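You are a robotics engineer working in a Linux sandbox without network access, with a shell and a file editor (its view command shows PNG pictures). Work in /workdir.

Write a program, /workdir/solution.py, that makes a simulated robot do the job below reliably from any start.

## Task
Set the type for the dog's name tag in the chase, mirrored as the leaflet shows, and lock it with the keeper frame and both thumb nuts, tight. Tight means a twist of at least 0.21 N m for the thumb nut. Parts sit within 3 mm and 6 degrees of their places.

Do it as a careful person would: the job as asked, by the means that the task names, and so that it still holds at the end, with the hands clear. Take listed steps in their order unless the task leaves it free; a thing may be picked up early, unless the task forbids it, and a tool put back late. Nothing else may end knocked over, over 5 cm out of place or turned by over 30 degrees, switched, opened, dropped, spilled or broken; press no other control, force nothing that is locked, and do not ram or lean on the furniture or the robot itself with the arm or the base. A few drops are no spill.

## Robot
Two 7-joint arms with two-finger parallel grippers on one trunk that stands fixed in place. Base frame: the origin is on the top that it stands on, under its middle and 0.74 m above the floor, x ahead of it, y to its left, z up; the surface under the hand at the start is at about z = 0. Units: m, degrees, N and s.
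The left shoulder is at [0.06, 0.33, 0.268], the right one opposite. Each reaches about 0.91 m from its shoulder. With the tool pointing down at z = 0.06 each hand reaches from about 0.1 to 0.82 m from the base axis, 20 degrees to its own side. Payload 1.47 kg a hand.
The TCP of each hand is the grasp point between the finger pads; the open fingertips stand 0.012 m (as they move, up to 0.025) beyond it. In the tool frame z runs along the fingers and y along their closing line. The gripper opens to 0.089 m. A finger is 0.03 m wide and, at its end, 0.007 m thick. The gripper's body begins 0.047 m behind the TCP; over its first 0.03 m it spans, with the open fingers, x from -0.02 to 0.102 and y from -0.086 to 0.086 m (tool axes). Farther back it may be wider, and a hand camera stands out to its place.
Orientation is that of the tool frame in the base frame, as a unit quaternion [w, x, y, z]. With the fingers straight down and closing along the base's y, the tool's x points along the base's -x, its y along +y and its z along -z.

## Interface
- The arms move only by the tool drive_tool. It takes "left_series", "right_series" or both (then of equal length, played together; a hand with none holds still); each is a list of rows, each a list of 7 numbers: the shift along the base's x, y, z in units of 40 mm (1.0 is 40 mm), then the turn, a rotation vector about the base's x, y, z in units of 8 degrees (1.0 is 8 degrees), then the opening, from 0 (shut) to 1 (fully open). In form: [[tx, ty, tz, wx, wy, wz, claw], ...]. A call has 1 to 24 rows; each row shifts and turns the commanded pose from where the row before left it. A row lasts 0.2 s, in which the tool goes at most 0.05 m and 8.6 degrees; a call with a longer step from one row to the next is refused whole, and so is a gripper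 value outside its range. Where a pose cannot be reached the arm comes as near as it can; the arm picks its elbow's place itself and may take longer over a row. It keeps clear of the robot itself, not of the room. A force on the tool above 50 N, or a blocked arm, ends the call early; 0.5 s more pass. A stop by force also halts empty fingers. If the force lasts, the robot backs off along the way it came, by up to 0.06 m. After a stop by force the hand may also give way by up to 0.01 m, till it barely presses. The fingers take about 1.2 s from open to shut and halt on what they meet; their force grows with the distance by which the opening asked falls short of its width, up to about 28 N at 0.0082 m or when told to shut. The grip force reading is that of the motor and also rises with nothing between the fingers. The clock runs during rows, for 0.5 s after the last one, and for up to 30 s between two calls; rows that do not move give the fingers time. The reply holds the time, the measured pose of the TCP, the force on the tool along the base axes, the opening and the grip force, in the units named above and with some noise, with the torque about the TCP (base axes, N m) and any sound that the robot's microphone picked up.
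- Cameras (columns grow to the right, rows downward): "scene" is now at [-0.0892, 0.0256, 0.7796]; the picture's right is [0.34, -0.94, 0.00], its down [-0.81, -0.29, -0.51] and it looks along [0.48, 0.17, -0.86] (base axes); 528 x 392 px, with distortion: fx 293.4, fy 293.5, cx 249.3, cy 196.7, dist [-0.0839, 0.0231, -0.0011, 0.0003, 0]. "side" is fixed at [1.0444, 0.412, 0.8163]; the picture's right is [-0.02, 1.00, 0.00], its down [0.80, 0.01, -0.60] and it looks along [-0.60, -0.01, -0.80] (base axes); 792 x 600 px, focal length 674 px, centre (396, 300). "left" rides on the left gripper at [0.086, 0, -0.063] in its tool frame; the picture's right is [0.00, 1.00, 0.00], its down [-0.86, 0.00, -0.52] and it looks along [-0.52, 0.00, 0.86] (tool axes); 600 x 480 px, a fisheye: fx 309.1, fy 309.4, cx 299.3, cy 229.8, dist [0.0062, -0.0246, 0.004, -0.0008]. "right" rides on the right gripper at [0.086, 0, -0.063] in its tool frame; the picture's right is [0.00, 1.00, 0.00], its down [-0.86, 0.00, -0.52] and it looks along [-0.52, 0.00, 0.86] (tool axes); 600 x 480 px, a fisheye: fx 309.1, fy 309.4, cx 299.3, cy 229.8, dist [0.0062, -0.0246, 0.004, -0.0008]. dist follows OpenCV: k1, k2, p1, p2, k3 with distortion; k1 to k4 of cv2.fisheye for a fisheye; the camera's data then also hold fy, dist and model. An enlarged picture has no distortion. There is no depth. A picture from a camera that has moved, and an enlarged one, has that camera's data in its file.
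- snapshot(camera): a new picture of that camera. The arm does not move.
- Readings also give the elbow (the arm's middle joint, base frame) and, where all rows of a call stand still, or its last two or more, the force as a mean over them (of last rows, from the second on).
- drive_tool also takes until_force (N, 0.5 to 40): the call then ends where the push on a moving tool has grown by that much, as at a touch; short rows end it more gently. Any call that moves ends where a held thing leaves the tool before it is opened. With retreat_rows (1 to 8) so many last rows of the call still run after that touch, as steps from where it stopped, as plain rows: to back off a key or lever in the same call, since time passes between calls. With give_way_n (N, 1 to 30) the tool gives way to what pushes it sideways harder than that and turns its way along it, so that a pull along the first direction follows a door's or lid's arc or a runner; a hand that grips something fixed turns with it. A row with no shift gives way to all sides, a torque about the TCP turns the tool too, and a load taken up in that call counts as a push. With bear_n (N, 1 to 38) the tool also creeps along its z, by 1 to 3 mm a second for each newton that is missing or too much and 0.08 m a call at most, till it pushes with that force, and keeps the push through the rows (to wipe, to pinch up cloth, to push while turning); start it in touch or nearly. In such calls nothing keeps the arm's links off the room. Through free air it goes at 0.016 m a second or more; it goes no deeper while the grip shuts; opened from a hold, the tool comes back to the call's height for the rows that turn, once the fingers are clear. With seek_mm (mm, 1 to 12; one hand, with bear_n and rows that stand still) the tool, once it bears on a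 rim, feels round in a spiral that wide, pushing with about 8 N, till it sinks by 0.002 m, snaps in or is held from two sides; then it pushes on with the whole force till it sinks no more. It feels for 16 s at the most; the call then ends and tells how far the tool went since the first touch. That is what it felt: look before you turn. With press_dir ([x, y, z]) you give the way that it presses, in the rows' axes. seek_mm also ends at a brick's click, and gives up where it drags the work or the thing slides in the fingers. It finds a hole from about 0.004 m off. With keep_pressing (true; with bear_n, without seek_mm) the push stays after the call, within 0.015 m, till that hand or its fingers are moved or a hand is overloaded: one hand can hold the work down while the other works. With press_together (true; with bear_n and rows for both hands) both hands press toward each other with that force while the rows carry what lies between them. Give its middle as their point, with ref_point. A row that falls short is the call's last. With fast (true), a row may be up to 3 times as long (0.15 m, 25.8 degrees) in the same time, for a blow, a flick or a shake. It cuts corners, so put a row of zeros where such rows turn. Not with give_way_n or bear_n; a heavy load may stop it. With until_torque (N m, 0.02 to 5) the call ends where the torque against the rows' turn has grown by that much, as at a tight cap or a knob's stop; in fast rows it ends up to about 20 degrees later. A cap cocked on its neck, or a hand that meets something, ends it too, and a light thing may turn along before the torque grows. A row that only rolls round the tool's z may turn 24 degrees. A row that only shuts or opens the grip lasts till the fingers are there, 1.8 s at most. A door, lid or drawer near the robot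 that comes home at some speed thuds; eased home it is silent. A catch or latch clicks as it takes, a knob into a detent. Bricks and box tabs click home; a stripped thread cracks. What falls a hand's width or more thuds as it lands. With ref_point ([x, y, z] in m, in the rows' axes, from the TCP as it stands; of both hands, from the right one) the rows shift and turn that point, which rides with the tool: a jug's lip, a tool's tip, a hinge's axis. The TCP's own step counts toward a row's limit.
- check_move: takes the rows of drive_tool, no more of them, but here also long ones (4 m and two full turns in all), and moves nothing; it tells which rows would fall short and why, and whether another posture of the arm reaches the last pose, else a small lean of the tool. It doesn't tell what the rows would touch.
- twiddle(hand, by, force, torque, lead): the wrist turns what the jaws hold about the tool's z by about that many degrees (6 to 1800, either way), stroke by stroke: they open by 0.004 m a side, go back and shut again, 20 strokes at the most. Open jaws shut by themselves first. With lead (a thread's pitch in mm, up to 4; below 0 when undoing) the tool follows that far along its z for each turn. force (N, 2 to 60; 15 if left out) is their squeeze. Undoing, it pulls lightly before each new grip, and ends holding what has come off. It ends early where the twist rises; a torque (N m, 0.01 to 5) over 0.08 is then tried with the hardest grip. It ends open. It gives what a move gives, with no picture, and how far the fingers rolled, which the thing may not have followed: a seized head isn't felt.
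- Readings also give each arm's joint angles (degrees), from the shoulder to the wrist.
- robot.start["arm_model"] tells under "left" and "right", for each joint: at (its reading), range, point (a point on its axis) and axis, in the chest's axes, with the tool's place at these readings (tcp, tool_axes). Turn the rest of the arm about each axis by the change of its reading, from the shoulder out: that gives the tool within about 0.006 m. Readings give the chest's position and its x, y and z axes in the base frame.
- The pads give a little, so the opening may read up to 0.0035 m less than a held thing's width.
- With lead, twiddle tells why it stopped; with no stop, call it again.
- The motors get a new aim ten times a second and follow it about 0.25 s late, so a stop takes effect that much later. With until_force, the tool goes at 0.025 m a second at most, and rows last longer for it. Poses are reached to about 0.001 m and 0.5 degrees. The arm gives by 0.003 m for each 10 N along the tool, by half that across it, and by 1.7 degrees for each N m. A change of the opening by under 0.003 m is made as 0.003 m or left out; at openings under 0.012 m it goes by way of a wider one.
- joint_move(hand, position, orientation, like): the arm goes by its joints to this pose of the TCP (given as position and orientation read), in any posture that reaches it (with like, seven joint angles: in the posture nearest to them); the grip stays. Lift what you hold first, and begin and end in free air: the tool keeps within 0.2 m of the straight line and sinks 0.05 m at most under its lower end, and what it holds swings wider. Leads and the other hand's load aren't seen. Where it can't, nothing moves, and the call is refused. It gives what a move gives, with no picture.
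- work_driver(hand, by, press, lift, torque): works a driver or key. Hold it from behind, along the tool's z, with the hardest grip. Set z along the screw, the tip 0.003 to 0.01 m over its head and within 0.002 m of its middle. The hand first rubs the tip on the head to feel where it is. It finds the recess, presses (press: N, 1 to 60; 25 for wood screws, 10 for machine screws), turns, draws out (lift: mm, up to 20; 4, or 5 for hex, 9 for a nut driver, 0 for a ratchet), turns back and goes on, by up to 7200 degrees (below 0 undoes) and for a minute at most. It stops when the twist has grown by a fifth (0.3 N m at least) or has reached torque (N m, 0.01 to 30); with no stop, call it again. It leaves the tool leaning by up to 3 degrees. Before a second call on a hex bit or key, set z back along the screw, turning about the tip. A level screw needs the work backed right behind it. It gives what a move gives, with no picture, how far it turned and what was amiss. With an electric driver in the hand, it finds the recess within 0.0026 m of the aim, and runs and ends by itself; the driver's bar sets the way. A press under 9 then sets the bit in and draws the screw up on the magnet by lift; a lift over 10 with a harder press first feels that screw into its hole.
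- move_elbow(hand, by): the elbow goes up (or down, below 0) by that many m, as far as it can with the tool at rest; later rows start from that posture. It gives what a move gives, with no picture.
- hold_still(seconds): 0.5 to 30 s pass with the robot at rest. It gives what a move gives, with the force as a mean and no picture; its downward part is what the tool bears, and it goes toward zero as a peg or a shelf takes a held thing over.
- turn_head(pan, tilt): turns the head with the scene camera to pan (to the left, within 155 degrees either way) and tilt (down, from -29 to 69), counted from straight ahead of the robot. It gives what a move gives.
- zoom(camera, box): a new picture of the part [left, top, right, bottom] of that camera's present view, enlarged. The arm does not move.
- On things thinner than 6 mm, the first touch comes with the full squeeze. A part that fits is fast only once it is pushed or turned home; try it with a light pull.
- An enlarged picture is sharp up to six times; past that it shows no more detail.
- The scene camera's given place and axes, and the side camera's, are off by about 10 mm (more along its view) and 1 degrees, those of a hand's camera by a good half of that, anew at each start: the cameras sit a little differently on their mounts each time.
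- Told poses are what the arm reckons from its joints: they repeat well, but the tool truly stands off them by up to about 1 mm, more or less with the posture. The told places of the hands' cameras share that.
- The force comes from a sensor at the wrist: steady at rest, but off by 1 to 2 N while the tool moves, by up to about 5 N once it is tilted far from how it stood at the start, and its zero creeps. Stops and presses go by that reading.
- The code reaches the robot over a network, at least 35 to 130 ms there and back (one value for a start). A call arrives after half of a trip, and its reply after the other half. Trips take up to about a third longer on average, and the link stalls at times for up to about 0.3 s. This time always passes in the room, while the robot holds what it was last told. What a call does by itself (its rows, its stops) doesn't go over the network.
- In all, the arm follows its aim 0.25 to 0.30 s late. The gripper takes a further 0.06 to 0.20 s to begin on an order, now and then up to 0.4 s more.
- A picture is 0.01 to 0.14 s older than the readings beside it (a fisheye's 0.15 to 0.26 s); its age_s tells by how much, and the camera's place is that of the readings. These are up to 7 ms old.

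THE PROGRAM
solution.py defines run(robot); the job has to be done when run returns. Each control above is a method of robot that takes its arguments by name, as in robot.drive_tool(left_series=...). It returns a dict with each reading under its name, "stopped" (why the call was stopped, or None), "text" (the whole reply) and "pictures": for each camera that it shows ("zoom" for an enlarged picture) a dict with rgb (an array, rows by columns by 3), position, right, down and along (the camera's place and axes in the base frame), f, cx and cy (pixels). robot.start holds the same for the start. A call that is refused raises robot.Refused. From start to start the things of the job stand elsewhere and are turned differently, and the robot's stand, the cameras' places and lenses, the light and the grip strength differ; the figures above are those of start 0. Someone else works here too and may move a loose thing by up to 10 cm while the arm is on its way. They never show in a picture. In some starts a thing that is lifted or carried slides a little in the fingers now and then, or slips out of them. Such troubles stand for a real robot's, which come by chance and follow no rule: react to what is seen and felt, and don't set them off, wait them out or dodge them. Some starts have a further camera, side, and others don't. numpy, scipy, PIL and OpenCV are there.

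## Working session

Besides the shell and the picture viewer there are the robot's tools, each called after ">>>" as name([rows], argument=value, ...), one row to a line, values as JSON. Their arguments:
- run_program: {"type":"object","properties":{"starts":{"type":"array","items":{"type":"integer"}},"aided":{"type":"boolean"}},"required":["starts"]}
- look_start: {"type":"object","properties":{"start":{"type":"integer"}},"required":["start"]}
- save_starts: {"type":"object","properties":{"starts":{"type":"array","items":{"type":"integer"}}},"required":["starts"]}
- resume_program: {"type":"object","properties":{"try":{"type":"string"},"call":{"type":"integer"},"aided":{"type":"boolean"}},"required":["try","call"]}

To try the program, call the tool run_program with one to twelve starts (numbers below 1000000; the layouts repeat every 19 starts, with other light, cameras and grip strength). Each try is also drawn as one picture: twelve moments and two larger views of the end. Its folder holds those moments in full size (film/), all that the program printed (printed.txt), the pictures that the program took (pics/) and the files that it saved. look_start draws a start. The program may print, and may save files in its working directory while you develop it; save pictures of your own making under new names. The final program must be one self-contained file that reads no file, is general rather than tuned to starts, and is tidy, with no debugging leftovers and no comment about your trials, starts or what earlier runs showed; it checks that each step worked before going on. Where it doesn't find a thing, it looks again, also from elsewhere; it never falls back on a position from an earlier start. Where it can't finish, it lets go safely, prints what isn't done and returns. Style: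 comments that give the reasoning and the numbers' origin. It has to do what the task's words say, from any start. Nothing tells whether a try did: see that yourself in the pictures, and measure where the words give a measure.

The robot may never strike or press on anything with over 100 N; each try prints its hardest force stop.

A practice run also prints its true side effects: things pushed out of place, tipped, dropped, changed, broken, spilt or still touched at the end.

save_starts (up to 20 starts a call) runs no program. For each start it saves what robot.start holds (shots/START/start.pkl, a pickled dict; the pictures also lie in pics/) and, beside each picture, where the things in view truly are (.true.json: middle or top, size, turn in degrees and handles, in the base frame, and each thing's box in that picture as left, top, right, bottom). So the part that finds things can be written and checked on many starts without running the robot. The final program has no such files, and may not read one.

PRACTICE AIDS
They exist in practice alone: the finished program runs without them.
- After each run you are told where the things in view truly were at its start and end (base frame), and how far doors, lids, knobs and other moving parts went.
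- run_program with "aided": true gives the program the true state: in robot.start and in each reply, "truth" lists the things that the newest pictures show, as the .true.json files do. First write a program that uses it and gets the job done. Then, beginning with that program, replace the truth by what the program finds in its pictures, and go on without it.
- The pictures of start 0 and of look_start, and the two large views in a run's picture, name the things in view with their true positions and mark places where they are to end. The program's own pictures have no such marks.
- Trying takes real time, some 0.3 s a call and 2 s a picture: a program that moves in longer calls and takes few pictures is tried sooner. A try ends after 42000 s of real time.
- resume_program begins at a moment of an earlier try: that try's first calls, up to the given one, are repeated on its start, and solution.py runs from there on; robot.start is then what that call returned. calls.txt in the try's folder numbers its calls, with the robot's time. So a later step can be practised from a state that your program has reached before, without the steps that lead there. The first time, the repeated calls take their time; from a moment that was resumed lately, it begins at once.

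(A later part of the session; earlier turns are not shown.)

```bash
cd /workdir && cat src/f_task.py | tail -n +381
```

```text
        else:
            hand.grip(0)
            move.held = inverse(move.grasp.tool)
            say('  gripped', hand.opening, move.grasp.width)
        if not hand.move(shift(z=12) @ hand.pose, approach(hand.pose)[0], speed=80):
            raise Trouble(hand.stopped)
        if not move.is_gripped:
            raise Trouble(f'the {name} did not come up with the fingers')

    def check_hold(self, move):
        """Follow the part if it has slid in the fingers. True if it has not."""
        hand, name, pose = move.hand, move.name, move.pose
        if not move.is_gripped:
            raise Trouble(f'the {name} slipped out of the fingers')
        seen, share = track(name, pose, self.bench.close_look(hand, name, pose, 8))
        say('  tracked', np.r_[step_between(np.eye(4), inverse(pose) @ seen)], round(share, 2))
        if share < 0.55:
            raise Trouble(f'the {name} has slid far in the fingers')
        if is_near(seen, pose, 0.8, 2):
            return True
        move.held = inverse(hand.pose) @ seen
        return False

    def put_down(self, move, goal):
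        """Lay the part down by touch, since it may have slid in the fingers."""
        hand, (hover, above, tool) = move.hand, approach(move.tool(goal))
        self.travel(hand, hover, move.load)
        if hand.move(above, until_force=4):
            hand.move(shift(z=-5) @ tool, speed=10, until_force=3)
        say('  down', bool(hand.stopped), (move.pose - goal)[:3, 3], hand.force)
        if not move.is_gripped:
            raise Trouble(f'the {move.name} slipped out of the fingers')
        part = Part(move.name, goal)
        if part.is_standing and is_near(move.pose, goal, 5, 5):
            self.bench.loose.append(part)
        else:
            self.bench.lose(move.name, move.pose)
        self.release(move)

    def release(self, move, rise=RISE):
        hand, move.held = move.hand, None
        if hand.opening > 6:  # empty fingers stay shut, lest they catch on what has dropped
            hand.grip(move.grasp.opening)
        hover, above, _ = approach(hand.pose, rise)
        hand.move(above, hover)

    # ------------------------------------------------------------ setting

    def look_at_place(self, move, place, aside, low):
        """Bring the part beside its place, first to a hover and then down to a height of
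        low, and measure the chase from both. Gives the chase's pose."""
        hand, bench, chase, views = move.hand, self.bench, self.bench.chase, []
        self.travel(hand, move.tool(chase @ shift(*aside, RISE) @ place), move.load)
        for height in (RISE, low):
            if views and not hand.move(*[move.tool(chase @ shift(*aside, z) @ place) for z in (RISE, low)], until_force=4):
                raise Trouble(f'the {move.name} met something above its place')
            self.check_hold(move)
            views.append(bench.chase_view(hand, Part(move.name, move.pose)))
            chase = bench.measure_chase(bench.chase, views, place[0, 3])
            say('  chase', P(chase))
        return chase

    def lower_into(self, move, chase, place, start, depth, force):
        """Lower the part from a height above its place till it touches, and try again a
        little aside if that is more than depth too high: the arm sticks by up to 0.5 mm."""
        hand = move.hand
        for i, (dx, dy) in enumerate([(0, 0), (0, 0), (-0.9, 0), (0, 0.9), (0, -0.9), (0.9, 0)]):
            while not hand.move(move.tool(chase @ shift(dx, dy, start) @ place), until_force=5) or not self.check_hold(move):
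                if hand.stopped:
                    raise Trouble(f'the {move.name} met something above its place')
            give = {'give_way_n': 2} if i else {}
            hand.move(move.tool(chase @ shift(dx, dy, -depth) @ place), speed=12, until_force=force, **give)
            self.check_hold(move)
            miss = inverse(chase @ place) @ move.pose
            say('  in', bool(hand.stopped), P(miss), hand.force)
            if abs(miss[2, 3]) < depth and miss[2, 2] > np.cos(np.radians(1.5)):
                return
            hand.move(shift(z=start - miss[2, 3]) @ hand.pose, speed=30)
        raise Trouble(f'the {move.name} does not go into its place')

    def set_block(self, move, place):
        """Each block goes into the free part of the slot and is slid up to its neighbour."""
        hand, name = move.hand, move.name
        aside = 0.5 if name == ROW[-1] else 3.0
        chase = self.look_at_place(move, place, (3, 0), SLOT_DEPTH + 4)
        self.lower_into(move, chase, shift(aside) @ place, SLOT_DEPTH + 4, 2.5, 7)
        for _ in range(3 * (name != ROW[-1])):  # its foot may stick on the way
            hand.move(shift(*(chase[:3, :3] @ [-aside - 2, 0, 0.4])) @ hand.pose, speed=6, until_force=5)
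            say('  slid', bool(hand.stopped), P(inverse(place) @ inverse(chase) @ move.pose))
            aside = (inverse(chase @ place) @ move.pose)[0, 3]
            if aside < 1.3:
                break
        self.release(move)
        if not self.sits(hand, name, chase @ place):
            raise Trouble(f'the {name} does not sit in its place')

    def sits(self, hand, name, pose):
        """Whether a block stands at a pose, within the 3 mm and well within the 6 degrees allowed."""
        seen, share = pinpoint(name, pose, self.bench.close_look(hand, name, pose), 3)
        say('  set', name, P(inverse(pose) @ seen), round(share, 2))
        return share > 0.6 and is_near(seen, pose, 3, 4)

    def set_keeper(self, move, place):
        """The keeper would hide the chase, so that is measured from beside it."""
        hand, start = move.hand, BLOCK_HEIGHT - SLOT_DEPTH + 6
        chase = self.look_at_place(move, place, (0, 45), start)
        self.lower_into(move, chase, shift(-0.3) @ place, start, 2.5, 5)
        self.release(move, 100)
        seen, share = refine('keeper', chase @ place, [self.bench.look(hand)], [1, 1, 1, 0, 0, 1], [1.5, 0.8, 0.5])
        say('  set', P(inverse(chase @ place) @ seen), round(share, 2))
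        if share < 0.55 or not is_near(seen, chase @ place, 2.5, 2):
            raise Trouble('the keeper does not lie flat on the chase')

    def find_stud(self, move, place):
        """The stud's foot, from two pictures taken 40 mm apart with the nut in the hand."""
        hand, views = move.hand, []
        stud = self.bench.chase @ shift(place[0, 3])
        over = move.tool(self.bench.chase @ shift(z=36) @ place)
        self.travel(hand, shift(z=RISE - 36) @ over, move.load)
        for side in (-20, 20):
            hand.move(over @ shift(y=side))
            views.append(self.bench.look(hand, apply(stud, grid([-11, 11], [-11, 11], [6, STUD_HEIGHT + 2]))))
            stud, share = pinpoint('stud', stud, views[-1], 5)
            say('  stud', P(stud), round(share, 2))
        stud, share = refine('stud', stud, views, [2, 2, 3, 0, 0, 0], [1.2, 0.6, 0.3])
        say('  stud', P(stud), round(share, 2))
        if share < 0.6:
            raise Trouble('the stud is not seen clearly')
        return stud

    def set_nut(self, move, place):
        """The nut's bore slips 6.5 mm over the stud's tip before the thread takes."""
        stud = self.find_stud(move, place)
        on_tip = shift(z=STUD_HEIGHT - 6.5) @ turn(z=yaw_of(place))
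        self.lower_into(move, stud, on_tip, 11, 3, 4)
        move.held = None
        move.hand.roll(STROKE - move.hand.wound, 65, PITCH * (STROKE - move.hand.wound) / 360, give_way_n=2)
        self.screw_down(move.hand, move.grasp, stud)

    def resume_nut(self, part):
        """Screw down a nut that is found on its stud."""
        grasp, solids = standing_grasp('nut', 0), self.bench.solids()
        poses = [level(*part.pose[:3, 3], yaw) for yaw in symmetries('nut')]
        cost, nut, hand = min([(*self.planner.cheapest(hand, grasp, poses, solids), hand) for hand in self.hands],
                              key=lambda option: option[0])
        if cost == np.inf:
            raise Trouble('no hand can get at the nut on its stud')
        self.move, way = Move(cost, hand, grasp, nut, nut, True), approach(nut @ grasp.tool)
        hand.grip(grasp.opening)
        self.travel(hand, way[0])
        if not hand.move(*way, until_force=5):
            raise Trouble('the fingers met something on their way to the nut')
        self.screw_down(hand, grasp, level(*nut[:2, 3], CHASE_HEIGHT))

    def screw_down(self, hand, grasp, stud):
        """Run the nut down, six turns, and tighten it on the keeper.
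        Fingers that slip round the nut have given it all the twist they can; so twists are
        tried from high to low until the wrist feels one."""
        nut = hand.pose @ inverse(grasp.tool)

        def stroke(angle, spin, twist, **options):
            """Grip afresh and turn. The call starts with free fingers, which makes the twist
            that ends it a true one. They open by 2.5 mm a side only, to pass the end block."""
            nonlocal nut
            hand.grip(NUT_WIDTH + 5)
            if hand.wound + angle > STROKE + 10:
                hand.roll(-STROKE - hand.wound)
            nut = self.find_on_stud(hand, level(*nut[:3, 3], yaw_of(hand.pose)), stud)
            hand.move(nut @ grasp.tool, speed=20)
            hand.opening_asked = 0
            hand.roll(angle, spin, PITCH * angle / 360, until_torque=twist, **options)
            say('  stroke', P(inverse(stud) @ nut), twist, bool(hand.stopped), round(hand.wound), hand.torque)
            return bool(hand.stopped)

        tight = any(stroke(2 * STROKE, 65, 0.12, give_way_n=2) and any(stroke(60, 20, twist) for twist in TWISTS)
                    for _ in range(14))
        hand.grip(NUT_WIDTH + 5)
        nut = self.find_on_stud(hand, nut, stud)
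        say('  tight', tight, P(inverse(stud) @ nut))
        hand.move(shift(z=RISE) @ hand.pose)
        if not tight or nut[2, 3] - stud[2, 3] > KEEPER_HEIGHT + 2.5:
            self.undone.append('a thumb nut is on its stud but not tight')

    def find_on_stud(self, hand, nut, stud):
        """The nut's pose, seen from between the open fingers."""
        for reach in (2.5, 4):
            view = self.bench.close_look(hand, 'nut', nut, reach + 2)
            seen, share = refine('nut', nut, [view], [2, 2, 2, 0, 0, 0], [reach, 1.4, 0.8, 0.5])
            if share > 0.5 and apart(seen, stud) < 4:
                return seen
        raise Trouble('the nut is not on its stud')

    # ------------------------------------------------------------ the whole

    def recover(self):
        """After a trouble: put back what is still held, or else open, draw back and look anew."""
        move = self.move
        if move is None:
            return
        hand, self.doubt = move.hand, True
        hand.rest(6)  # fingers that have lost their load take 1.2 s to shut
        say('  recover', move.hand.opening, P(move.hand.pose))
        if move.is_gripped:
            hand.move(shift(z=max(CHASE_HEIGHT + 35 - move.pose[2, 3], 0)) @ hand.pose, speed=40)
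            self.put_down(move, move.source)
        else:
            self.bench.lose(move.name, hand.pose @ inverse(move.grasp.tool))
            if hand.pose[2, 3] < 110:
                self.release(move)
        self.move = None

    def inspect(self):
        """Check the set type, which a falling part may have knocked. From the first block
        that is out of place the row has to be set anew. Under the keeper it cannot move."""
        bench, blocks = self.bench, self.bench.placed()
        if 0 < len(blocks) <= len(ROW):
            unseen = blocks
            for hand in self.tour(np.mean([block.pose[:2, 3] for block in blocks], 0), 135):
                unseen = [block for block in unseen if not self.sits(hand, block.name, block.pose)]
                if not unseen:
                    break
            else:
                first = blocks.index(unseen[0])
                bench.loose += [block for block in blocks[first:] if block not in unseen]
                del bench.seated[first:]
        self.doubt = False

    def carry(self, part, place):
        """Take a part to its place, or to a spot on the way."""
        bench = self.bench
        self.move, view = move, _ = self.line_up(part, place)
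        say(part.name, move.hand.side, np.r_[move.grasp.tool[:3, 3], move.grasp.tool[:3, 2], move.grasp.width], round(move.cost), move.final, P(move.goal), move.goal[:3, 2])
        self.pick(part, move, view)
        if move.final:
            setter = {'keeper': self.set_keeper, 'nut': self.set_nut}.get(part.name, self.set_block)
            setter(move, inverse(bench.chase) @ move.goal)
            bench.seated.append(Part(part.name, place))
        else:
            self.put_down(move, move.goal)
        self.move = None

    def adopt(self, name, place):
        """Go on with a part that has fallen into its own place. True if there is one."""
        for part in self.bench.named(name):
            there = inverse(self.bench.chase @ place) @ part.pose
            if name == 'nut':  # it rests on the thread's start 7.5 mm above its place
                fits = apart(there, shift()) < 3 and there[2, 3] < 9.5 and there[2, 2] > np.cos(np.radians(8))
            else:
                fits = any(is_near(there, turn(z=angle), 2, 2.5) for angle in symmetries(name))
            if fits:
                self.bench.loose.remove(part)
                if name == 'nut':
                    self.resume_nut(part)
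                self.bench.seated.append(Part(name, place))
                self.move = None
                return True
        return False

    def advance(self):
        """Do the next thing that the next step needs. False if its part cannot be found."""
        bench = self.bench
        self.recover()
        name, place = STEPS[len(bench.seated)]
        if bench.lost or not bench.named(name):
            lost, bench.lost = bench.lost or Part(name, bench.chase), None
            self.find(lost.name, lost.pose)
            return lost.name != name or bool(bench.named(name))
        if self.adopt(name, place):
            return True
        in_way = [part for part in bench.loose if bench.is_on_chase(part) and part.name in dict(STEPS)]
        if in_way:  # from the row's free end
            part = max(in_way, key=lambda part: (inverse(bench.chase) @ part.pose)[0, 3])
            self.carry(part, place if part.name == name else dict(STEPS)[part.name])
        elif self.doubt:
            self.inspect()
        else:
            self.carry(min(bench.named(name), key=lambda part: apart(part.pose, bench.chase @ place)), place)
        return True

    def work(self):
        """Go through the steps until one of them has failed too often or lacks its part."""
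        seated, failures = self.bench.seated, [0] * len(STEPS)
        for _ in range(200):
            step = len(seated)
            if step == len(STEPS) or failures[step] >= 15:
                return
            try:
                failures[step] += 5 * (not self.advance())
            except (Trouble, self.robot.Refused, ValueError) as trouble:  # the last from a fit with too few edges
                print(f'{STEPS[step][0]}: {trouble}')
                failures[step] += 1

    def let_go(self):
        """Lower what is still held straight down till it touches, and open."""
        move = self.move
        if move and move.is_gripped:
            move.hand.move(shift(z=-move.pose[2, 3] - 15) @ move.hand.pose, until_force=4)
            self.release(move)

    def park(self):
        for hand in self.hands:
            self.swing_to(hand, self.room.parked[hand])

    def finish(self):
        """Leave with empty hands, however far the job got."""
        for action in self.recover, self.let_go, self.park:
            try:
                action()
            except (Trouble, self.robot.Refused) as trouble:
                print(f'while clearing up: {trouble}')


def run(robot):
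    job = Job(robot)
    try:
        job.get_ready()
        job.locate_chase()
        job.survey()
        job.work()
    except (Trouble, robot.Refused) as trouble:
        print(f'stopped: {trouble}')
    finally:
        job.finish()
    undone = [f'the {name} is not in its place' for name, _ in STEPS[len(job.bench.seated):]] + job.undone
    print('Not done: ' + '; '.join(undone) if undone else 'Done: the type is set and locked, and both nuts are tight.')
```

```bash
cd /workdir && cat src/e_bench.py; cat src/a_core.py
```

```text
# ---------------------------------------------------------------- the bench

def square(centre, half):
    return grid([-half, 0, half], [-half, 0, half], [0, BLOCK_HEIGHT]) + [*centre, 0]


TILES = grid(range(-60, 1000, 240), range(-720, 721, 240), [0])[:, :2]  # all that the arms reach
TILE_HALF = 145  # neighbouring tiles overlap by more than a block's size
SURE = 0.87  # a glyph seen from afar or half hidden can match a wrong one by up to 0.86


class Head:
    """The scene camera. Its pan axis stands 160 mm behind the mast's foot."""

    def __init__(self, robot):
        self.robot, self.aim, self.whole = robot, None, None

    @staticmethod
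    def aim_for(spot):
        """Pan and tilt, in coarse steps so that one turn serves several tiles. The robot
        may stand with its back to a wall, so the head turns by 35 degrees at most."""
        x, y = spot[0] + 160, spot[1]
        return 35 * int(np.clip(round(np.degrees(np.arctan2(y, x)) / 35), -1, 1)), 69 if np.hypot(x, y) < 550 else 50

    def face(self, spot):
        if self.aim != self.aim_for(spot):
            self.aim = self.aim_for(spot)
            self.robot.turn_head(pan=self.aim[0], tilt=self.aim[1])
            self.whole = View(self.robot.snapshot(camera='scene')['pictures']['scene'])
        return self.whole

    def look(self, points):
        return View(self.robot.zoom(camera='scene', box=self.whole.box_round(points, 2))['pictures']['zoom'])


def merged(parts):
    """Drop each sighting that an earlier one in the list already accounts for, being on
    the same spot or of the same part. There are two nuts, and they may lie side by side."""
    def same(a, b):
        if a.name == b.name:
            return a.name != 'nut' or apart(a.pose, b.pose) < max(a.error, b.error)
        return apart(a.pose, b.pose) < 18

    kept = []
    for part in parts:
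        if not any(same(part, old) for old in kept):
            kept.append(part)
    return kept


class Bench:
    """What is known of the table: the chase, the loose parts and those in their places."""

    def __init__(self, robot, hands, room):
        self.hands, self.room, self.head = hands, room, Head(robot)
        self.chase, self.leaflet, self.lost, self.head_error = None, None, None, np.eye(4)
        self.loose, self.seated, self.overviews, self.rest = [], [], [], []
        self.dim = []  # where a standing part could not be made out from above it

    def named(self, name):
        return [part for part in self.loose if part.name == name]

    def placed(self):
        return [Part(part.name, self.chase @ part.pose) for part in self.seated]

    def fixtures(self):
        """The chase as the slot's floor, sides and ends, its screw tabs and studs, and the keeper's rest."""
        chase, end, side = self.chase, (HALF_LENGTH - SLOT_LENGTH / 2) / 2, (35 - SLOT_WIDTH / 2) / 2
        solids = [box(chase, HALF_LENGTH, 35, -CHASE_HEIGHT, -SLOT_DEPTH), box(chase, 130, 12, -CHASE_HEIGHT, -14)]
        for way in (-1, 1):
            solids += [box(chase @ shift(y=way * (35 - side)), HALF_LENGTH, side, -SLOT_DEPTH, 0),
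                       box(chase @ shift(way * (HALF_LENGTH - end)), end, 35, -SLOT_DEPTH, 0),
                       box(chase @ shift(way * STUD_X), 2.2, 2.2, 0, STUD_HEIGHT - 2)]
        return solids + self.rest

    def solids(self, but=None):
        """The low things that fingers might meet."""
        return self.fixtures() + [part_solid(part) for part in self.loose + self.placed() if part is not but]

    def is_on_chase(self, part):
        x, y, _ = apply(inverse(self.chase), part.pose[:3, 3])
        return abs(x) < 130 and abs(y) < 35

    def lose(self, name, pose, part=None):
        """Note that a part has to be looked for, beginning at a pose, unless it has been
        seen elsewhere meanwhile."""
        self.loose = [other for other in self.loose if other is not part]
        if sum(other.name == name for other in self.loose + self.seated) <= (name == 'nut'):
            self.lost = Part(name, pose)

    def is_plain(self, part):
        """Whether a part stands upright where its hover can be expected to show it."""
        return part.is_standing and all(apart(part.pose, pose) > 25 for pose in self.dim)

    def miss(self, name, pose, part=None):
        """Note that a part was not made out at a pose, and give the trouble to raise."""
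        self.lose(name, pose, part)
        self.dim.append(pose)
        return Trouble(f'the {name} is not seen clearly where it was')

    def is_bare(self, name, pose):
        """Whether a part put there would have plain table all round it, and room for a hand."""
        x, y, _ = size_of(name)
        points = apply(pose, grid(np.linspace(-x / 2 - 25, x / 2 + 25, int(x / 10) + 6), np.linspace(-y / 2 - 25, y / 2 + 25, 9), [0]))
        return (gap_to(self.solids(), balls(points + [0, 0, 3], 0)) > 0 and self.is_plain(Part(name, pose))
                and gap_to(self.room.bases, balls(pose[None, :3, 3], 90)) > 0
                and any(share_in(view, view.masks['table'], points) > 0.98 for view in self.overviews))

    def look(self, hand, points=None, screens=()):
        """A hand's picture that knows what stands in its way."""
        view = hand.look(points)
        view.screens = [*finger_solids(hand.pose, hand.opening), *screens]
        return view

    def close_look(self, hand, name, pose, margin=4):
        """A picture of a part, which all other things may hide."""
        middle = (pose @ centre_of(name))[None, :3, 3]
        others = [solid for solid in self.solids() if solid.distance(middle)[0] > 0]
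        return self.look(hand, None if name == 'keeper' else corners_of(name, pose, margin), others)

    def tiles(self, camera, spots, half):
        """Enlarged pictures of those squares in which a camera sees some table."""
        if camera is not self.head:
            whole = camera.look()
            self.overviews.append(whole)
        for spot in spots:
            whole = self.head.face(spot) if camera is self.head else whole
            points = grid(np.linspace(-half, half, 9), np.linspace(-half, half, 9), [0]) + [*spot, 0]
            if share_in(whole, whole.masks['table'], points) > 0.15:
                yield camera.look(square(spot, half)), spot

    def find_fixtures(self):
        """The chase and the leaflet's easel behind it, by the head or else by a parked hand."""
        spots = sorted(TILES, key=lambda spot: np.hypot(spot[0] - 400, spot[1]))
        found = (find_chase(view, spot, 250)
                 for camera in (self.head, *self.hands) for view, spot in self.tiles(camera, spots, 250))
        self.chase = next((pose for pose in found if pose is not None), None)
        if self.chase is None:
            raise Trouble('the chase was not found')
        # The leaflet faces whoever works at the chase's front.
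        views = chain((self.head.face(apply(self.chase, [0, y, 0])) for y in (200, 500, -300)),
                      (hand.look() for hand in self.hands))
        found = (find_leaflet([view], self.chase @ shift(0, 200, -CHASE_HEIGHT), 400, 45) for view in views)
        self.leaflet = next((pose for pose in found if pose is not None), None)
        if self.leaflet is None:
            raise Trouble('the leaflet was not found, so the arms cannot keep clear of it')
        self.room.furnish(self.chase, self.leaflet, 45)

    def fix_chase(self, hand):
        """Find the chase from a hand above it. The head is off by up to 40 mm, and by much
        the same all over the table, so this also corrects what the head sees."""
        found = find_chase(hand.look(), self.chase[:2, 3], 200)
        if found is None:
            raise Trouble('the hand does not see the chase')
        found = self.measure_chase(found, [self.chase_view(hand)], reaches=(6, 4, 2, 1, 0.6))
        self.head_error, self.chase = shift(*(self.chase - found)[:2, 3]), found
        self.leaflet = inverse(self.head_error) @ self.leaflet
        self.room.furnish(self.chase, self.leaflet, 28)

    def fix_leaflet(self):
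        """Parts may lie close by the easel, so it is fitted to the hands' overviews."""
        found = find_leaflet(self.overviews, self.leaflet, 30, 3)
        if found is not None:
            self.leaflet = found
            self.room.furnish(self.chase, self.leaflet, 10)

    def believable(self, view, part):
        """False for the leaflet's drawings, the screws in the arms' feet and all on the chase."""
        spot = part.pose[None, :3, 3]
        return not (self.is_on_chase(part) or gap_to(self.room.bases, balls(spot, 6)) < 0
                    or easel(self.leaflet, 0).hides(view.pose[:3, 3], spot)[0])

    def sightings(self, camera, near):
        """Yields what a camera finds, tile by tile, beginning near a pose if one is given."""
        order = Head.aim_for if near is None else lambda spot: np.hypot(*(spot - near[:2, 3]))
        for view, spot in self.tiles(camera, sorted(TILES, key=order), TILE_HALF):
            whole = self.head.whole if camera is self.head else self.overviews[-1]
            parts = scan(view, spot, TILE_HALF) + list(find_keeper(whole, spot, 260))
            if camera is self.head:
                parts = [Part(p.name, inverse(self.head_error) @ p.pose, p.score - 0.05, 45) for p in parts]
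            yield [part for part in parts if self.believable(view, part)]

    def take_in(self, view, spot, but=None):
        """Note the standing parts that a hand's picture shows round a spot, and give them."""
        found = [p for p in (*scan(view, spot, 140), *find_keeper(view, spot, 260))
                 if self.believable(view, p) and p.name != but]
        found.sort(key=lambda p: -p.score)
        self.loose = merged([p for p in found if p.score > SURE] + self.loose + found)
        return [p for p in found if p in self.loose]

    def look_round(self, hand, part):
        """From a hover, find a part and its neighbours afresh: any may have been moved.
        Gives the close picture of the part."""
        self.loose.remove(part)
        same = [p for p in self.take_in(self.look(hand), part.pose[:2, 3]) if p.name == part.name]
        if not same:
            raise self.miss(part.name, part.pose)
        seen = min(same, key=lambda p: apart(p.pose, part.pose))
        self.loose[self.loose.index(seen)], part.error = part, seen.error
        turns = [seen.pose @ turn(z=angle) for angle in symmetries(part.name)]
        pose = min(turns, key=lambda p: abs(wrap(yaw_of(p) - yaw_of(part.pose))))
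        view = self.close_look(hand, part.name, pose)
        if part.name == 'keeper':
            part.pose, share = refine('keeper', pose, [view], [3, 3, 3, 0, 0, 2], [3, 1.5, 0.7])
        else:
            part.pose, share = pinpoint(part.name, pose, view, 2.5)
        if share < 0.5:
            raise self.miss(part.name, part.pose, part)
        return view

    def known_solids(self, name):
        """All known things, and those of them that may show a part's colour."""
        fixed, parts = self.fixtures() + MAST + self.room.bases + [easel(self.leaflet, 0)], self.loose + self.placed()
        alike = [part_solid(part) for part in parts if 'keeper' not in (name, part.name)]
        return fixed + [part_solid(part) for part in parts], alike + (fixed if name == 'nut' else fixed[-1:])

    def note_rest(self):
        """The keeper's rest, two bars and a spine, is an obstacle that stays behind."""
        for keeper in self.named('keeper'):
            self.rest = [box(keeper.pose @ shift(x), half_x, half_y, -REST_HEIGHT, 0)
                         for x, half_x, half_y in ((-82, 8, 34), (82, 8, 34), (0, 82, 10))]

    def chase_view(self, hand, *load):
        return self.look(hand, None, [part_solid(part) for part in (*self.loose, *self.placed(), *load)])

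    @staticmethod
    def measure_chase(guess, views, along=0.0, reaches=(2.5, 1.2, 0.6)):
        """The chase as a hand sees it from where it is, truest at x = along. The arm's
        reckoning is off by up to 1 mm, differently in each posture, so this is done anew for
        each part. The fit may tilt, as the camera's own tilt is known to 0.3 degrees only."""
        pose, share = refine('chase', guess, views, [5, 5, 0.7, 0.3, 0.3, 2], reaches)
        if share < 0.6:
            raise Trouble('the chase is not seen clearly')
        return level(*apply(pose, [along, 0, 0]), yaw_of(pose)) @ shift(-along)
"""Set the name tag's type in the chase and lock it with the keeper and both nuts.

Lengths are in mm and angles in degrees; metres appear only in the robot's calls.
A pose is a 4 x 4 matrix in the base frame.
"""
from contextlib import suppress
from copy import copy
from functools import cached_property
from itertools import chain, product

import cv2
import numpy as np
from scipy.ndimage import gaussian_filter, gaussian_filter1d
from scipy.optimize import least_squares
from scipy.spatial import ConvexHull
from scipy.spatial.transform import Rotation


class Trouble(Exception):
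    """A step did not work; the caller may look again and retry."""


# ---------------------------------------------------------------- poses

def shift(x=0.0, y=0.0, z=0.0):
    pose = np.eye(4)
    pose[:3, 3] = x, y, z
    return pose


def turn(x=0.0, y=0.0, z=0.0):
    """The pose that turns by this rotation vector."""
    pose = np.eye(4)
    pose[:3, :3] = cv2.Rodrigues(np.radians([float(x), float(y), float(z)]))[0]
    return pose


def level(x, y, z=0.0, yaw=0.0):
    return shift(x, y, z) @ turn(z=yaw)


def inverse(pose):
    return np.linalg.inv(pose)


def apply(pose, points):
    return np.asarray(points, float) @ pose[:3, :3].T + pose[:3, 3]


def yaw_of(pose):
    return np.degrees(np.arctan2(pose[1, 0], pose[0, 0]))


def wrap(angle):
    return (angle + 180.0) % 360.0 - 180.0


def step_between(a, b):
    """Shift and rotation vector, both in base axes, that lead from pose a to pose b."""
    spin = Rotation.from_matrix(b[:3, :3] @ a[:3, :3].T).as_rotvec(degrees=True)
    return b[:3, 3] - a[:3, 3], spin


def apart(a, b):
    """Distance of two poses along the table."""
    return np.hypot(*(a[:2, 3] - b[:2, 3]))


def is_near(a, b, distance, angle):
    move, spin = step_between(a, b)
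    return np.linalg.norm(move) < distance and np.linalg.norm(spin) < angle


def grid(xs, ys, zs):
    return np.array([(x, y, z) for x in xs for y in ys for z in zs], float)


DOWN = turn(x=180)  # the tool pointing down, its camera on the +x side


# ---------------------------------------------------------------- pictures

class View:
    """A picture together with its camera's pose (x right, y down, z along)."""

    def __init__(self, picture):
        self.rgb = np.asarray(picture['rgb'], np.float32)
        self.focal = np.array([picture['f'], picture.get('fy', picture['f'])])
        self.centre = np.array([picture['cx'], picture['cy']]) - 0.5
        self.lens, self.dist = picture.get('model'), picture.get('dist')
        self.pose = shift(*np.asarray(picture['position']) * 1000)
        axes = np.array([picture[k] for k in ('right', 'down', 'along')]).T
        self.pose[:3, :3] = Rotation.from_matrix(axes).as_matrix()
        self.screens = []  # solids known to stand in the picture

    @cached_property
    def masks(self):
        """Which pixels have the colour of the table, brass, the keeper or the stripe, or none.
        Hues are log(red / green) and log(blue / green), less the same for the green table,
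        which takes out the camera's colour cast and the shadows."""
        smooth = np.log(cv2.GaussianBlur(self.rgb, (0, 0), 1.0) + 8)
        hue = smooth[..., ::2] - smooth[..., 1:2]
        greenness = -hue.max(2)
        hue -= np.median(hue[greenness >= np.percentile(greenness, 85)], axis=0)
        red, blue = hue.transpose(2, 0, 1)
        masks = {'table': (np.abs(red) < 0.13) & (np.abs(blue) < 0.25) & (red + blue < 0.2),
                 'brass': (red > 0.15) & (red < 0.75) & (red - blue > 0.4),
                 'blue': (blue > 0.35) & (blue - red > 0.55),
                 'red': (red > 0.5) & (blue > -0.08)}
        plain, light = ~np.any(list(masks.values()), 0), smooth.mean(2)
        masks['dark'] = plain & (light < np.median(light[greenness > np.median(greenness)]) - 0.55)
        masks['grey'] = plain & ~masks['dark']
        return {name: mask.astype(np.float32) for name, mask in masks.items()}

    def project(self, points):
        local = (np.asarray(points, float) - self.pose[:3, 3]) @ self.pose[:3, :3]
        xy = local[..., :2] / np.maximum(local[..., 2:], 1.0)
        r2 = (xy ** 2).sum(-1, keepdims=True) + 1e-12
        if self.lens == 'fisheye':
            t = np.arctan(np.sqrt(r2))
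            xy = xy / np.sqrt(r2) * t * np.polyval([*self.dist[::-1], 1], t * t)
        elif self.dist is not None:
            k1, k2, p1, p2, k3 = self.dist
            skew = 2 * (p2 * xy[..., :1] + p1 * xy[..., 1:])
            xy = xy * (np.polyval([k3, k2, k1, 1], r2) + skew) + r2 * [p2, p1]
        return xy * self.focal + self.centre

    def shows(self, pixels, margin=2):
        size = np.array(self.rgb.shape[1::-1])
        return ((pixels >= margin) & (pixels <= size - 1 - margin)).all(-1)

    def sees(self, points):
        """Which points no known solid hides."""
        hidden = [solid.hides(self.pose[:3, 3], points) for solid in self.screens]
        return ~np.any([np.zeros(len(points), bool), *hidden], 0)

    def sample(self, pixels, image=None):
        """Values at an (n, m, 2) array of pixel positions; 0 outside the picture."""
        image = self.rgb if image is None else image
        return cv2.remap(image, pixels.astype(np.float32), None, cv2.INTER_LINEAR)

    def scale(self, point):
        """Pixels per mm at a point."""
        return self.focal[0] / max((point - self.pose[:3, 3]) @ self.pose[:3, 2], 1.0)

    def flat(self, plane, half, per_mm, image=None):
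        """The square of +-half about a pose, seen squarely: columns run along its x,
        rows along its y, and the pose's origin is the middle pixel."""
        image = self.rgb if image is None else image
        ticks = np.arange(-round(half * per_mm), round(half * per_mm) + 1) / per_mm
        x, y = np.meshgrid(ticks, ticks)
        shrink = self.scale(plane[:3, 3]) / per_mm
        if shrink > 1.5:
            image = cv2.GaussianBlur(image, (0, 0), min(0.35 * shrink, 8))
        return self.sample(self.project(apply(plane, np.dstack([x, y, 0 * x]))), image)

    def box_round(self, points, pad):
        """The zoom box that holds these points, or None if they are out of view."""
        pixels, size = self.project(points), np.array(self.rgb.shape[1::-1])
        low = np.clip(pixels.min(0) - pad, 0, size)
        high = np.clip(pixels.max(0) + pad, 0, size)
        return [int(v) for v in (*low, *high)] if (high - low).min() >= 12 else None


def lines(*segments):
    """Edge model from (start, end, count): rows of a point and the edge's direction."""
    rows = []
    for start, end, count in segments:
        start, along = np.array(start, float), np.subtract(end, start)
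        for t in np.linspace(0.06, 0.94, count):
            rows.append([*(start + t * along), *(along / np.linalg.norm(along))])
    return np.array(rows)


def rectangle(half_x, half_y, z, along, across):
    corners = [(-half_x, -half_y, z), (half_x, -half_y, z), (half_x, half_y, z), (-half_x, half_y, z)]
    return lines(*[(corners[i], corners[(i + 1) % 4], across if i % 2 else along) for i in range(4)])


def circle(radius, z, count, x=0.0):
    a = np.arange(count) * 2 * np.pi / count
    return np.c_[x + radius * np.cos(a), radius * np.sin(a), z + 0 * a, -np.sin(a), np.cos(a), 0 * a]


def drawn(view, pose, model):
    """A model in a picture: its pixels, and the directions along and across its edges."""
    pixels = view.project(apply(pose, model[:, :3]))
    along = view.project(apply(pose, model[:, :3] + 0.2 * model[:, 3:])) - pixels
    along /= np.linalg.norm(along, axis=1, keepdims=True) + 1e-9
    return pixels, along, along[:, ::-1] * [-1, 1]


def likeliest(view, pose, model, changes, blur):
    """Of some changes to a pose, the one that lays the model best on the picture's edges.
    blur (mm) suits the spacing of the changes."""
    if len(model) == 0:
        return pose
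    normal = drawn(view, pose, model)[2]
    sigma = max(blur * view.scale(apply(pose, model[:, :3].mean(0))), 0.8)
    smooth = cv2.GaussianBlur(np.log(view.rgb + 12), (0, 0), sigma)
    pixels = view.project(np.array([apply(pose @ change, model[:, :3]) for change in changes]))
    slope = sum(view.sample(pixels, np.gradient(smooth, axis=1 - k)) * normal[:, k, None] for k in (0, 1))
    return pose @ changes[np.tanh(8 * sigma * np.linalg.norm(slope, axis=2)).sum(1).argmax()]


def find_edges(view, pose, model, reach):
    """For each model point, the sharpest colour step within reach (mm) across its edge.
    Gives the pixels found, the edges' normals in the picture and which were found."""
    pixels, along, normal = drawn(view, pose, model)
    span = np.clip(reach * view.scale(apply(pose, model[:, :3].mean(0))), 2.0, 60.0)
    offsets = np.arange(-span - 2, span + 2.01, 0.25)
    across = pixels[:, None] + normal[:, None] * offsets[:, None]
    profile = np.mean([view.sample(across + k * along[:, None]) for k in range(-2, 3)], 0)
    slope = 4 * np.linalg.norm(gaussian_filter1d(profile, 4, axis=1, order=1), axis=2)
    rows, peak = np.arange(len(model)), 8 + slope[:, 8:-8].argmax(1)
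    before, top, after = (slope[rows, peak + k] for k in (-1, 0, 1))
    fine = np.clip(0.5 * (before - after) / np.minimum(before - 2 * top + after, -1e-6), -1, 1)
    # 2 grey levels a pixel stands clear of the cameras' grain.
    found = (top > 2) & (top >= before) & (top >= after)
    found &= view.shows(across[:, 0]) & view.shows(across[:, -1])
    return pixels + normal * (offsets[peak] + 0.25 * fine)[:, None], normal, found


def fit_edges(sightings, pose, spread, reaches):
    """Fit a pose to the edges in one or more (view, model) pairs.

    spread holds how far the pose may be off along and about its own axes; 0 keeps
    that axis fixed. Gives the pose and the share of model points that lie on an edge.
    """
    spread = np.array(spread, float)
    free, pivot = spread > 0, shift(z=sightings[0][1][:, 2].mean())

    def posed(x):
        d = np.zeros(6)
        d[free] = x * spread[free]
        return pose @ pivot @ shift(*d[:3]) @ turn(*d[3:]) @ inverse(pivot)

    def misses(x, least=0.6, size=0.1):
        """In units of how good an edge is: about 0.6 pixels, or 0.1 mm where it is rounded."""
        moved = posed(x)
        return np.concatenate([
            ((view.project(apply(moved, model[:, :3])) - pixels) * normal).sum(1)[found] / max(least, size * scale)
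            for (view, model), (pixels, normal, found), scale in zip(sightings, edges, scales)])

    scales = [view.scale(apply(pose, model[:, :3].mean(0))) for view, model in sightings]
    x = np.zeros(free.sum())
    for i, reach in enumerate(reaches):
        edges = [find_edges(view, posed(x), model, reach) for view, model in sightings]
        x = least_squares(lambda v: np.r_[misses(v), v], x, loss='cauchy' if i else 'soft_l1').x
    # A highlight on a rounded edge shifts it by up to 0.35 mm.
    return posed(x), (np.abs(misses(x, 1.5, 0.38)) < 1).sum() / sum(len(model) for _, model in sightings)
```

```bash
cd /workdir && cat src/d_plan.py
```

```text
# ---------------------------------------------------------------- keeping clear

FINGER_HALF = 15.6
RISE = 62.0        # a load lifted this far passes 14 mm over the set type, the tallest part
TRAVEL_FLOOR = 54.0


class Solid:
    """The convex hull of some points."""

    def __init__(self, points):
        self.planes = np.unique(ConvexHull(points).equations.round(5), axis=0)

    def grown(self, margin):
        solid = copy(self)
        solid.planes = self.planes - [0, 0, 0, margin]
        return solid

    def distance(self, points):
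        return (points @ self.planes[:, :3].T + self.planes[:, 3]).max(1)

    def entry(self, eye, rays, margin=0.0):
        """After how many of its lengths each ray from the eye enters; infinite if never."""
        normals = self.planes[:, :3].T
        slope = rays @ normals + 1e-9
        cut = (margin - eye @ normals - self.planes[:, 3]) / slope
        enters, leaves = np.where(slope < 0, cut, 0).max(-1), np.where(slope > 0, cut, np.inf).min(-1)
        return np.where(enters < leaves, enters, np.inf)

    def hides(self, eye, points):
        return self.entry(eye, points - eye, 1.0) < 1


def box(pose, half_x, half_y, low, high):
    return Solid(apply(pose, grid([-half_x, half_x], [-half_y, half_y], [low, high])))


def post(x, y, radius, low, high, lean=0.0):
    rings = [circle(radius * 1.02, z, 16, dx)[:, :3] for z, dx in ((low, 0), (high, lean))]
    return Solid(np.vstack(rings) + [x, y, 0])


def easel(leaflet, margin):
    half = 210 + margin
    outline = (-margin, 0), (134 - margin, 265 + margin), (193 + margin, 265 + margin), (193 + margin, 0)
    return Solid(apply(leaflet, [(x, y, z) for x in (-half, half) for y, z in outline]))


def part_solid(part):
    if part.name == 'nut':
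        return Solid(apply(part.pose, np.vstack([circle(14.3, z, 16)[:, :3] for z in (0, NUT_HEIGHT)])))
    return Solid(corners_of(part.name, part.pose))


# The head's mast as the hand cameras show it: foot, neck, plate, flange and leaning pole.
MAST = [post(0, 0, 48, 0, 45), post(0, 0, 36, 0, 100), box(shift(), 70, 26, 88, 118),
        post(-82, 0, 31, 88, 126), post(0, 0, 16, 118, 720, lean=-160)]


def balls(points, radius):
    return np.c_[points, np.full(len(points), radius)]


# Gripper body, camera with its bracket, and the wrist behind them, in the tool frame.
HAND_BALLS = np.vstack([
    balls(grid([0], [-24, 0, 24], [-80, -110]), 38), balls(grid([0], [0], [-140, -170, -200, -230, -260]), 46),
    balls(grid([88], [0], [-65]), 25), balls(grid([72], [0], [-88]), 12), balls(grid([55], [0], [-108]), 12)])


def finger_balls(opening):
    """Both fingers with their links, in the tool frame."""
    y, tip = opening / 2, tip_reach(opening)
    one = np.vstack([
        balls(grid(np.linspace(-12.1, 12.1, 5), [y + 3.5], tip - np.array([3.5, 10, 20, 32])), 3.5),
        balls(grid([-5, 5], [y + 8], tip - np.array([12, 22, 32])), 4.5),
        balls(grid([-6, 6], [y + 14], [tip - 48]), 11), balls(grid([0], [y / 2 + 48], [tip - 72]), 17)])
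    return np.vstack([one, one * [1, -1, 1, 1]])


def finger_solids(tool, opening):
    ways = np.vstack([np.eye(3), -np.eye(3)])[:, None]
    return [Solid(apply(tool, (one[:, :3] + one[:, 3:] * ways).reshape(-1, 3)))
            for one in np.split(finger_balls(opening), 2)]


def load_balls(name, pose):
    """Points along a part's edges."""
    x, y, z = size_of(name)
    return balls(apply(pose, grid(np.linspace(-x / 2, x / 2, int(x / 15) + 2), [-y / 2, 0, y / 2], [0, z])), 0)


def carried(pose, spheres):
    return np.c_[apply(pose, spheres[:, :3]), spheres[:, 3]]


def arm_balls(points, axes):
    """Upper arm and forearm for the joint places that Kinematics.forward gives. The upper
    arm's housing stands 120 mm off toward the robot's middle, the elbow's 130 mm away."""
    shoulder, elbow, wrist = points[0], points[3], points[4]
    inward = -np.sign(shoulder[1]) * axes[1]
    bend = wrist + axes[4] * ((elbow - wrist) @ axes[4])
    return balls(np.vstack([
        np.linspace(shoulder, elbow, 6), np.linspace(bend, wrist, 7), wrist + np.outer([-50, 50], inward),
        np.linspace(shoulder, (shoulder + points[2]) / 2, 4) + 68 * inward,
        np.linspace(elbow, 0.7 * bend + 0.3 * wrist, 3) - 78 * inward]), 53)


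def gap_to(solids, spheres):
    return min([(s.distance(spheres[:, :3]) - spheres[:, 3]).min() for s in solids], default=np.inf)


def gap_between(a, b):
    return (np.linalg.norm(a[:, None, :3] - b[None, :, :3], axis=2) - a[:, 3:] - b[:, 3]).min()


def approach(tool, rise=RISE):
    """The way to a pose: from a hover along the tool's axis, and the last 10 mm as straight
    down as the fingers' plane allows. A tool that leans far comes down so all the way."""
    up = [0, 0, 1] - tool[2, 1] * tool[:3, 1]
    above = shift(*10 * up / up[2]) @ tool
    way = tool[:3, 2] if tool[2, 2] < -0.7 else up
    return shift(*(rise - 10) * way / way[2]) @ above, above, tool


class Room:
    """The tall things that the arms have to keep clear of, and the ways round them."""

    def __init__(self, hands):
        self.furniture, self.parked, self.other_arm = [], {}, {}
        self.bases = []
        for hand in hands:
            x, y, _ = hand.kinematics.shoulder  # over its flange and column, with plugs at the back
            self.bases += [post(x, y, 64, 0, 14), post(x, y, 49, 0, 300), box(shift(x - 75, y), 40, 28, 12, 55)]
            # Parked high and close in, an arm hides little from the head's camera.
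            self.parked[hand] = hand.kinematics.solve(level(x, y, 0, -20 * np.sign(y)) @ shift(270, 0, 600) @ DOWN)
        for hand, other in zip(hands, hands[::-1]):
            tool, points, axes = other.kinematics.forward(self.parked[other])
            self.other_arm[hand] = np.vstack([arm_balls(points, axes), carried(tool, HAND_BALLS),
                                              carried(tool, finger_balls(FULL_OPENING))])

    def furnish(self, chase, leaflet, margin):
        """The easel, with a margin for how well it is known, and the walls: the chase is
        screwed down 555 mm from the one behind it and 815 mm from the one on its left."""
        self.furniture = [easel(leaflet, margin), box(chase @ shift(y=545 + 500), 2000, 500, -800, 2000),
                          box(chase @ shift(x=-805 - 500), 500, 2000, -800, 2000)]

    def tall(self):
        """The tall things, with the gap that fingers must leave to them."""
        return [solid.grown(5.5) for solid in MAST + self.bases + self.furniture]

    def gap(self, hand, joints, extra, floor=-np.inf):
        """The least gap of an arm in a posture to anything tall; extra holds the balls of
        the fingers and the load, which like the hand must stay above floor."""
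        tool, points, axes = hand.kinematics.forward(joints)
        grip, arm = carried(tool, np.vstack([HAND_BALLS, extra])), arm_balls(points, axes)
        whole = np.vstack([grip, arm])
        return min(gap_to(self.bases, grip), gap_between(grip, arm[:6]), gap_to(MAST + self.furniture, whole),
                   gap_between(whole, self.other_arm[hand]), (grip[:, 2] - grip[:, 3]).min() - floor)

    def access(self, hand, tool, fingers, load, solids, rise=RISE):
        """What it costs to take the fingers and their load to a pose and back among some
        low solids; infinite if it can't be done. Tight gaps and a stretched arm cost."""
        hover, above, _ = approach(tool, rise)
        grip = np.vstack([HAND_BALLS, fingers])
        way = [tool, *np.linspace(above, hover, 6)]
        low = gap_to(solids, np.vstack([carried(pose, grip) for pose in way]))
        if apart(hover, tool) > 10:  # a leaning hand takes its load sideways, past all but what it lay on
            others = [solid for solid in solids if gap_to([solid], carried(tool, load)) > 2]
            low = min(low, gap_to(others, np.vstack([carried(pose, load) for pose in way[1:]])))
        on_table = carried(tool, HAND_BALLS)
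        if low < 1.2 or (on_table[:, 2] - on_table[:, 3]).min() < 8:
            return np.inf
        ends = [hand.kinematics.solve(pose) for pose in (tool, hover)]
        if ends[0] is None or ends[1] is None or abs(ends[0][6] - ends[1][6]) > 90:
            return np.inf
        tall = min(self.gap(hand, ends[1], load), *(self.gap(hand, q, fingers) for q in np.linspace(*ends, 4)))
        if tall < 6:
            return np.inf
        return (3 * max(8 - low, 0) + 1.5 * max(25 - tall, 0) + max(55 - ends[0][3], 0)
                + max(abs(ends[0][6]) - 155, 0))

    def route(self, hand, goal, extra):
        """Postures that lead to goal by straight joint moves, or None."""
        start = hand.joints

        def gap(joints):
            return self.gap(hand, joints, extra, TRAVEL_FLOOR)

        def free(a, b):
            # Keep 12 mm, or what the ends themselves have.
            need = min(12, gap(a) - 1.5, gap(b) - 1.5)
            count = int(np.abs((b - a) * [2, 2, 2, 2, 1, 1, 0.5]).max() / 5) + 3
            return all(gap(q) >= need for q in np.linspace(a, b, count)[1:-1])

        def length(*path):
            return np.abs(np.diff(path, axis=0) * [1, 1, 1, 1, 0.5, 0.5, 0.3]).sum()

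        if free(start, goal):
            return [goal]
        vias = []
        x, y, _ = hand.kinematics.shoulder
        for radius, z in product((200, 270, 350, 450, 560), (130, 220, 330, 450)):
            upright = hand.kinematics.solve(level(x + radius, y, z) @ DOWN)
            if upright is not None:
                for first, last in product((start[0], (start[0] + goal[0]) / 2, goal[0], self.parked[hand][0]),
                                           (start[6], (start[6] + goal[6]) / 2, goal[6])):
                    vias.append(np.r_[first, upright[1:6], last])
        vias = sorted((q for q in vias if gap(q) > 15), key=lambda q: length(start, q, goal))
        near_start, near_goal = [], []
        for via in vias:
            leaves, arrives = free(start, via), free(via, goal)
            if leaves and arrives:
                return [via, goal]
            near_start += [via] * leaves
            near_goal += [via] * arrives
        for a, b in sorted(product(near_start, near_goal), key=lambda ab: length(start, *ab, goal))[:80]:
            if free(a, b):
                return [a, b, goal]
        return None


def hops(kinematics, start, goal):
    """Split a joint move so that each piece stays well within what joint_move allows
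    (200 mm off the straight line, 50 mm under its lower end)."""
    path = np.array([kinematics.forward(q)[0][:3, 3] for q in np.linspace(start, goal, 9)])
    off_line = np.linalg.norm(path - np.linspace(path[0], path[-1], 9), axis=1).max()
    if off_line < 130 and path[:, 2].min() > min(path[0, 2], path[-1, 2]) - 30 and abs(goal - start)[4] < 70:
        return [goal]
    middle = (start + goal) / 2
    return hops(kinematics, start, middle) + hops(kinematics, middle, goal)


# ---------------------------------------------------------------- grasps

SPARE = 11  # fingers opened this much wider than a part pass a block's foot by 3 mm


class Grasp:
    """A way to hold a part: the tool's pose in the part's frame, the width between the
    pads, and the pose in which it can leave the part on the table, at the origin."""

    def __init__(self, name, tool, width, cost, spare=SPARE, rest=np.eye(4)):
        self.name, self.tool, self.width, self.cost, self.rest = name, tool, width, cost, rest
        self.opening = width + spare
        self.fingers = np.vstack([finger_balls(width), finger_balls(self.opening)])
        self.load = load_balls(name, inverse(tool))


def standing_grasp(name, heading, lean=0.0, offset=0.0):
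    """heading: where the camera is, in the part's frame. lean: about the closing line,
    above 0 with the camera up. offset: of the fingers along the heading."""
    if name in GLYPHS:
        # The fingertips stay 4 mm over the foot, and so over the chase.
        width, low = (BODY_DEPTH if heading % 180 == 0 else WIDTH[name] - 0.4), FOOT_HEIGHT + 4
    else:
        width, low = (NUT_WIDTH, 3.0) if name == 'nut' else (KEEPER_WIDTH, 2.0)
    tool = (turn(z=heading) @ shift(offset) @ DOWN @ turn(y=lean)
            @ shift(np.clip(lean / 4, -8, 8), 0, 6 - tip_reach(width)))
    lowest = (carried(tool, finger_balls(width))[:, 2] - 3.5).min()
    return Grasp(name, shift(z=low - lowest) @ tool, width, abs(lean) * 0.5 + abs(offset) * 0.3)


def symmetries(name):
    """The turns that leave a part looking the same."""
    return {'nut': range(0, 360, 20), 'keeper': (0, 180), 'bone': (0, 180)}.get(name, (0,))


def fetching_grasps(name):
    """Every grasp that will do for moving a part to a handier spot."""
    leans = 0, 15, -15, 25, -25, 35, -33, 45
    if name in GLYPHS:
        return [standing_grasp(name, *key) for key in product((0, 90, 180, 270), leans, (0, -7, 7))]
    if name == 'nut':
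        return [standing_grasp(name, 0, *key) for key in product(leans, (0, -7, 7))]
    return [standing_grasp(name, 0, *key) for key in product((0, 15, -15, 25, 35), (0, -25, -50, -75, 25, 50, 75))]


def setting_grasps(name):
    """Upright grasps with which a part can go into its place. The fingers are wider than
    a block and sink into its sides, so they must not overhang the block set before it:
    they end 1.5 mm short of that face and overhang the free side instead."""
    if name in ROW[1:]:
        offset = FINGER_HALF + 1.5 - WIDTH[name] / 2
        return [standing_grasp(name, 0, 0, offset), standing_grasp(name, 180, 0, -offset)]
    return [standing_grasp(name, 0)]
```

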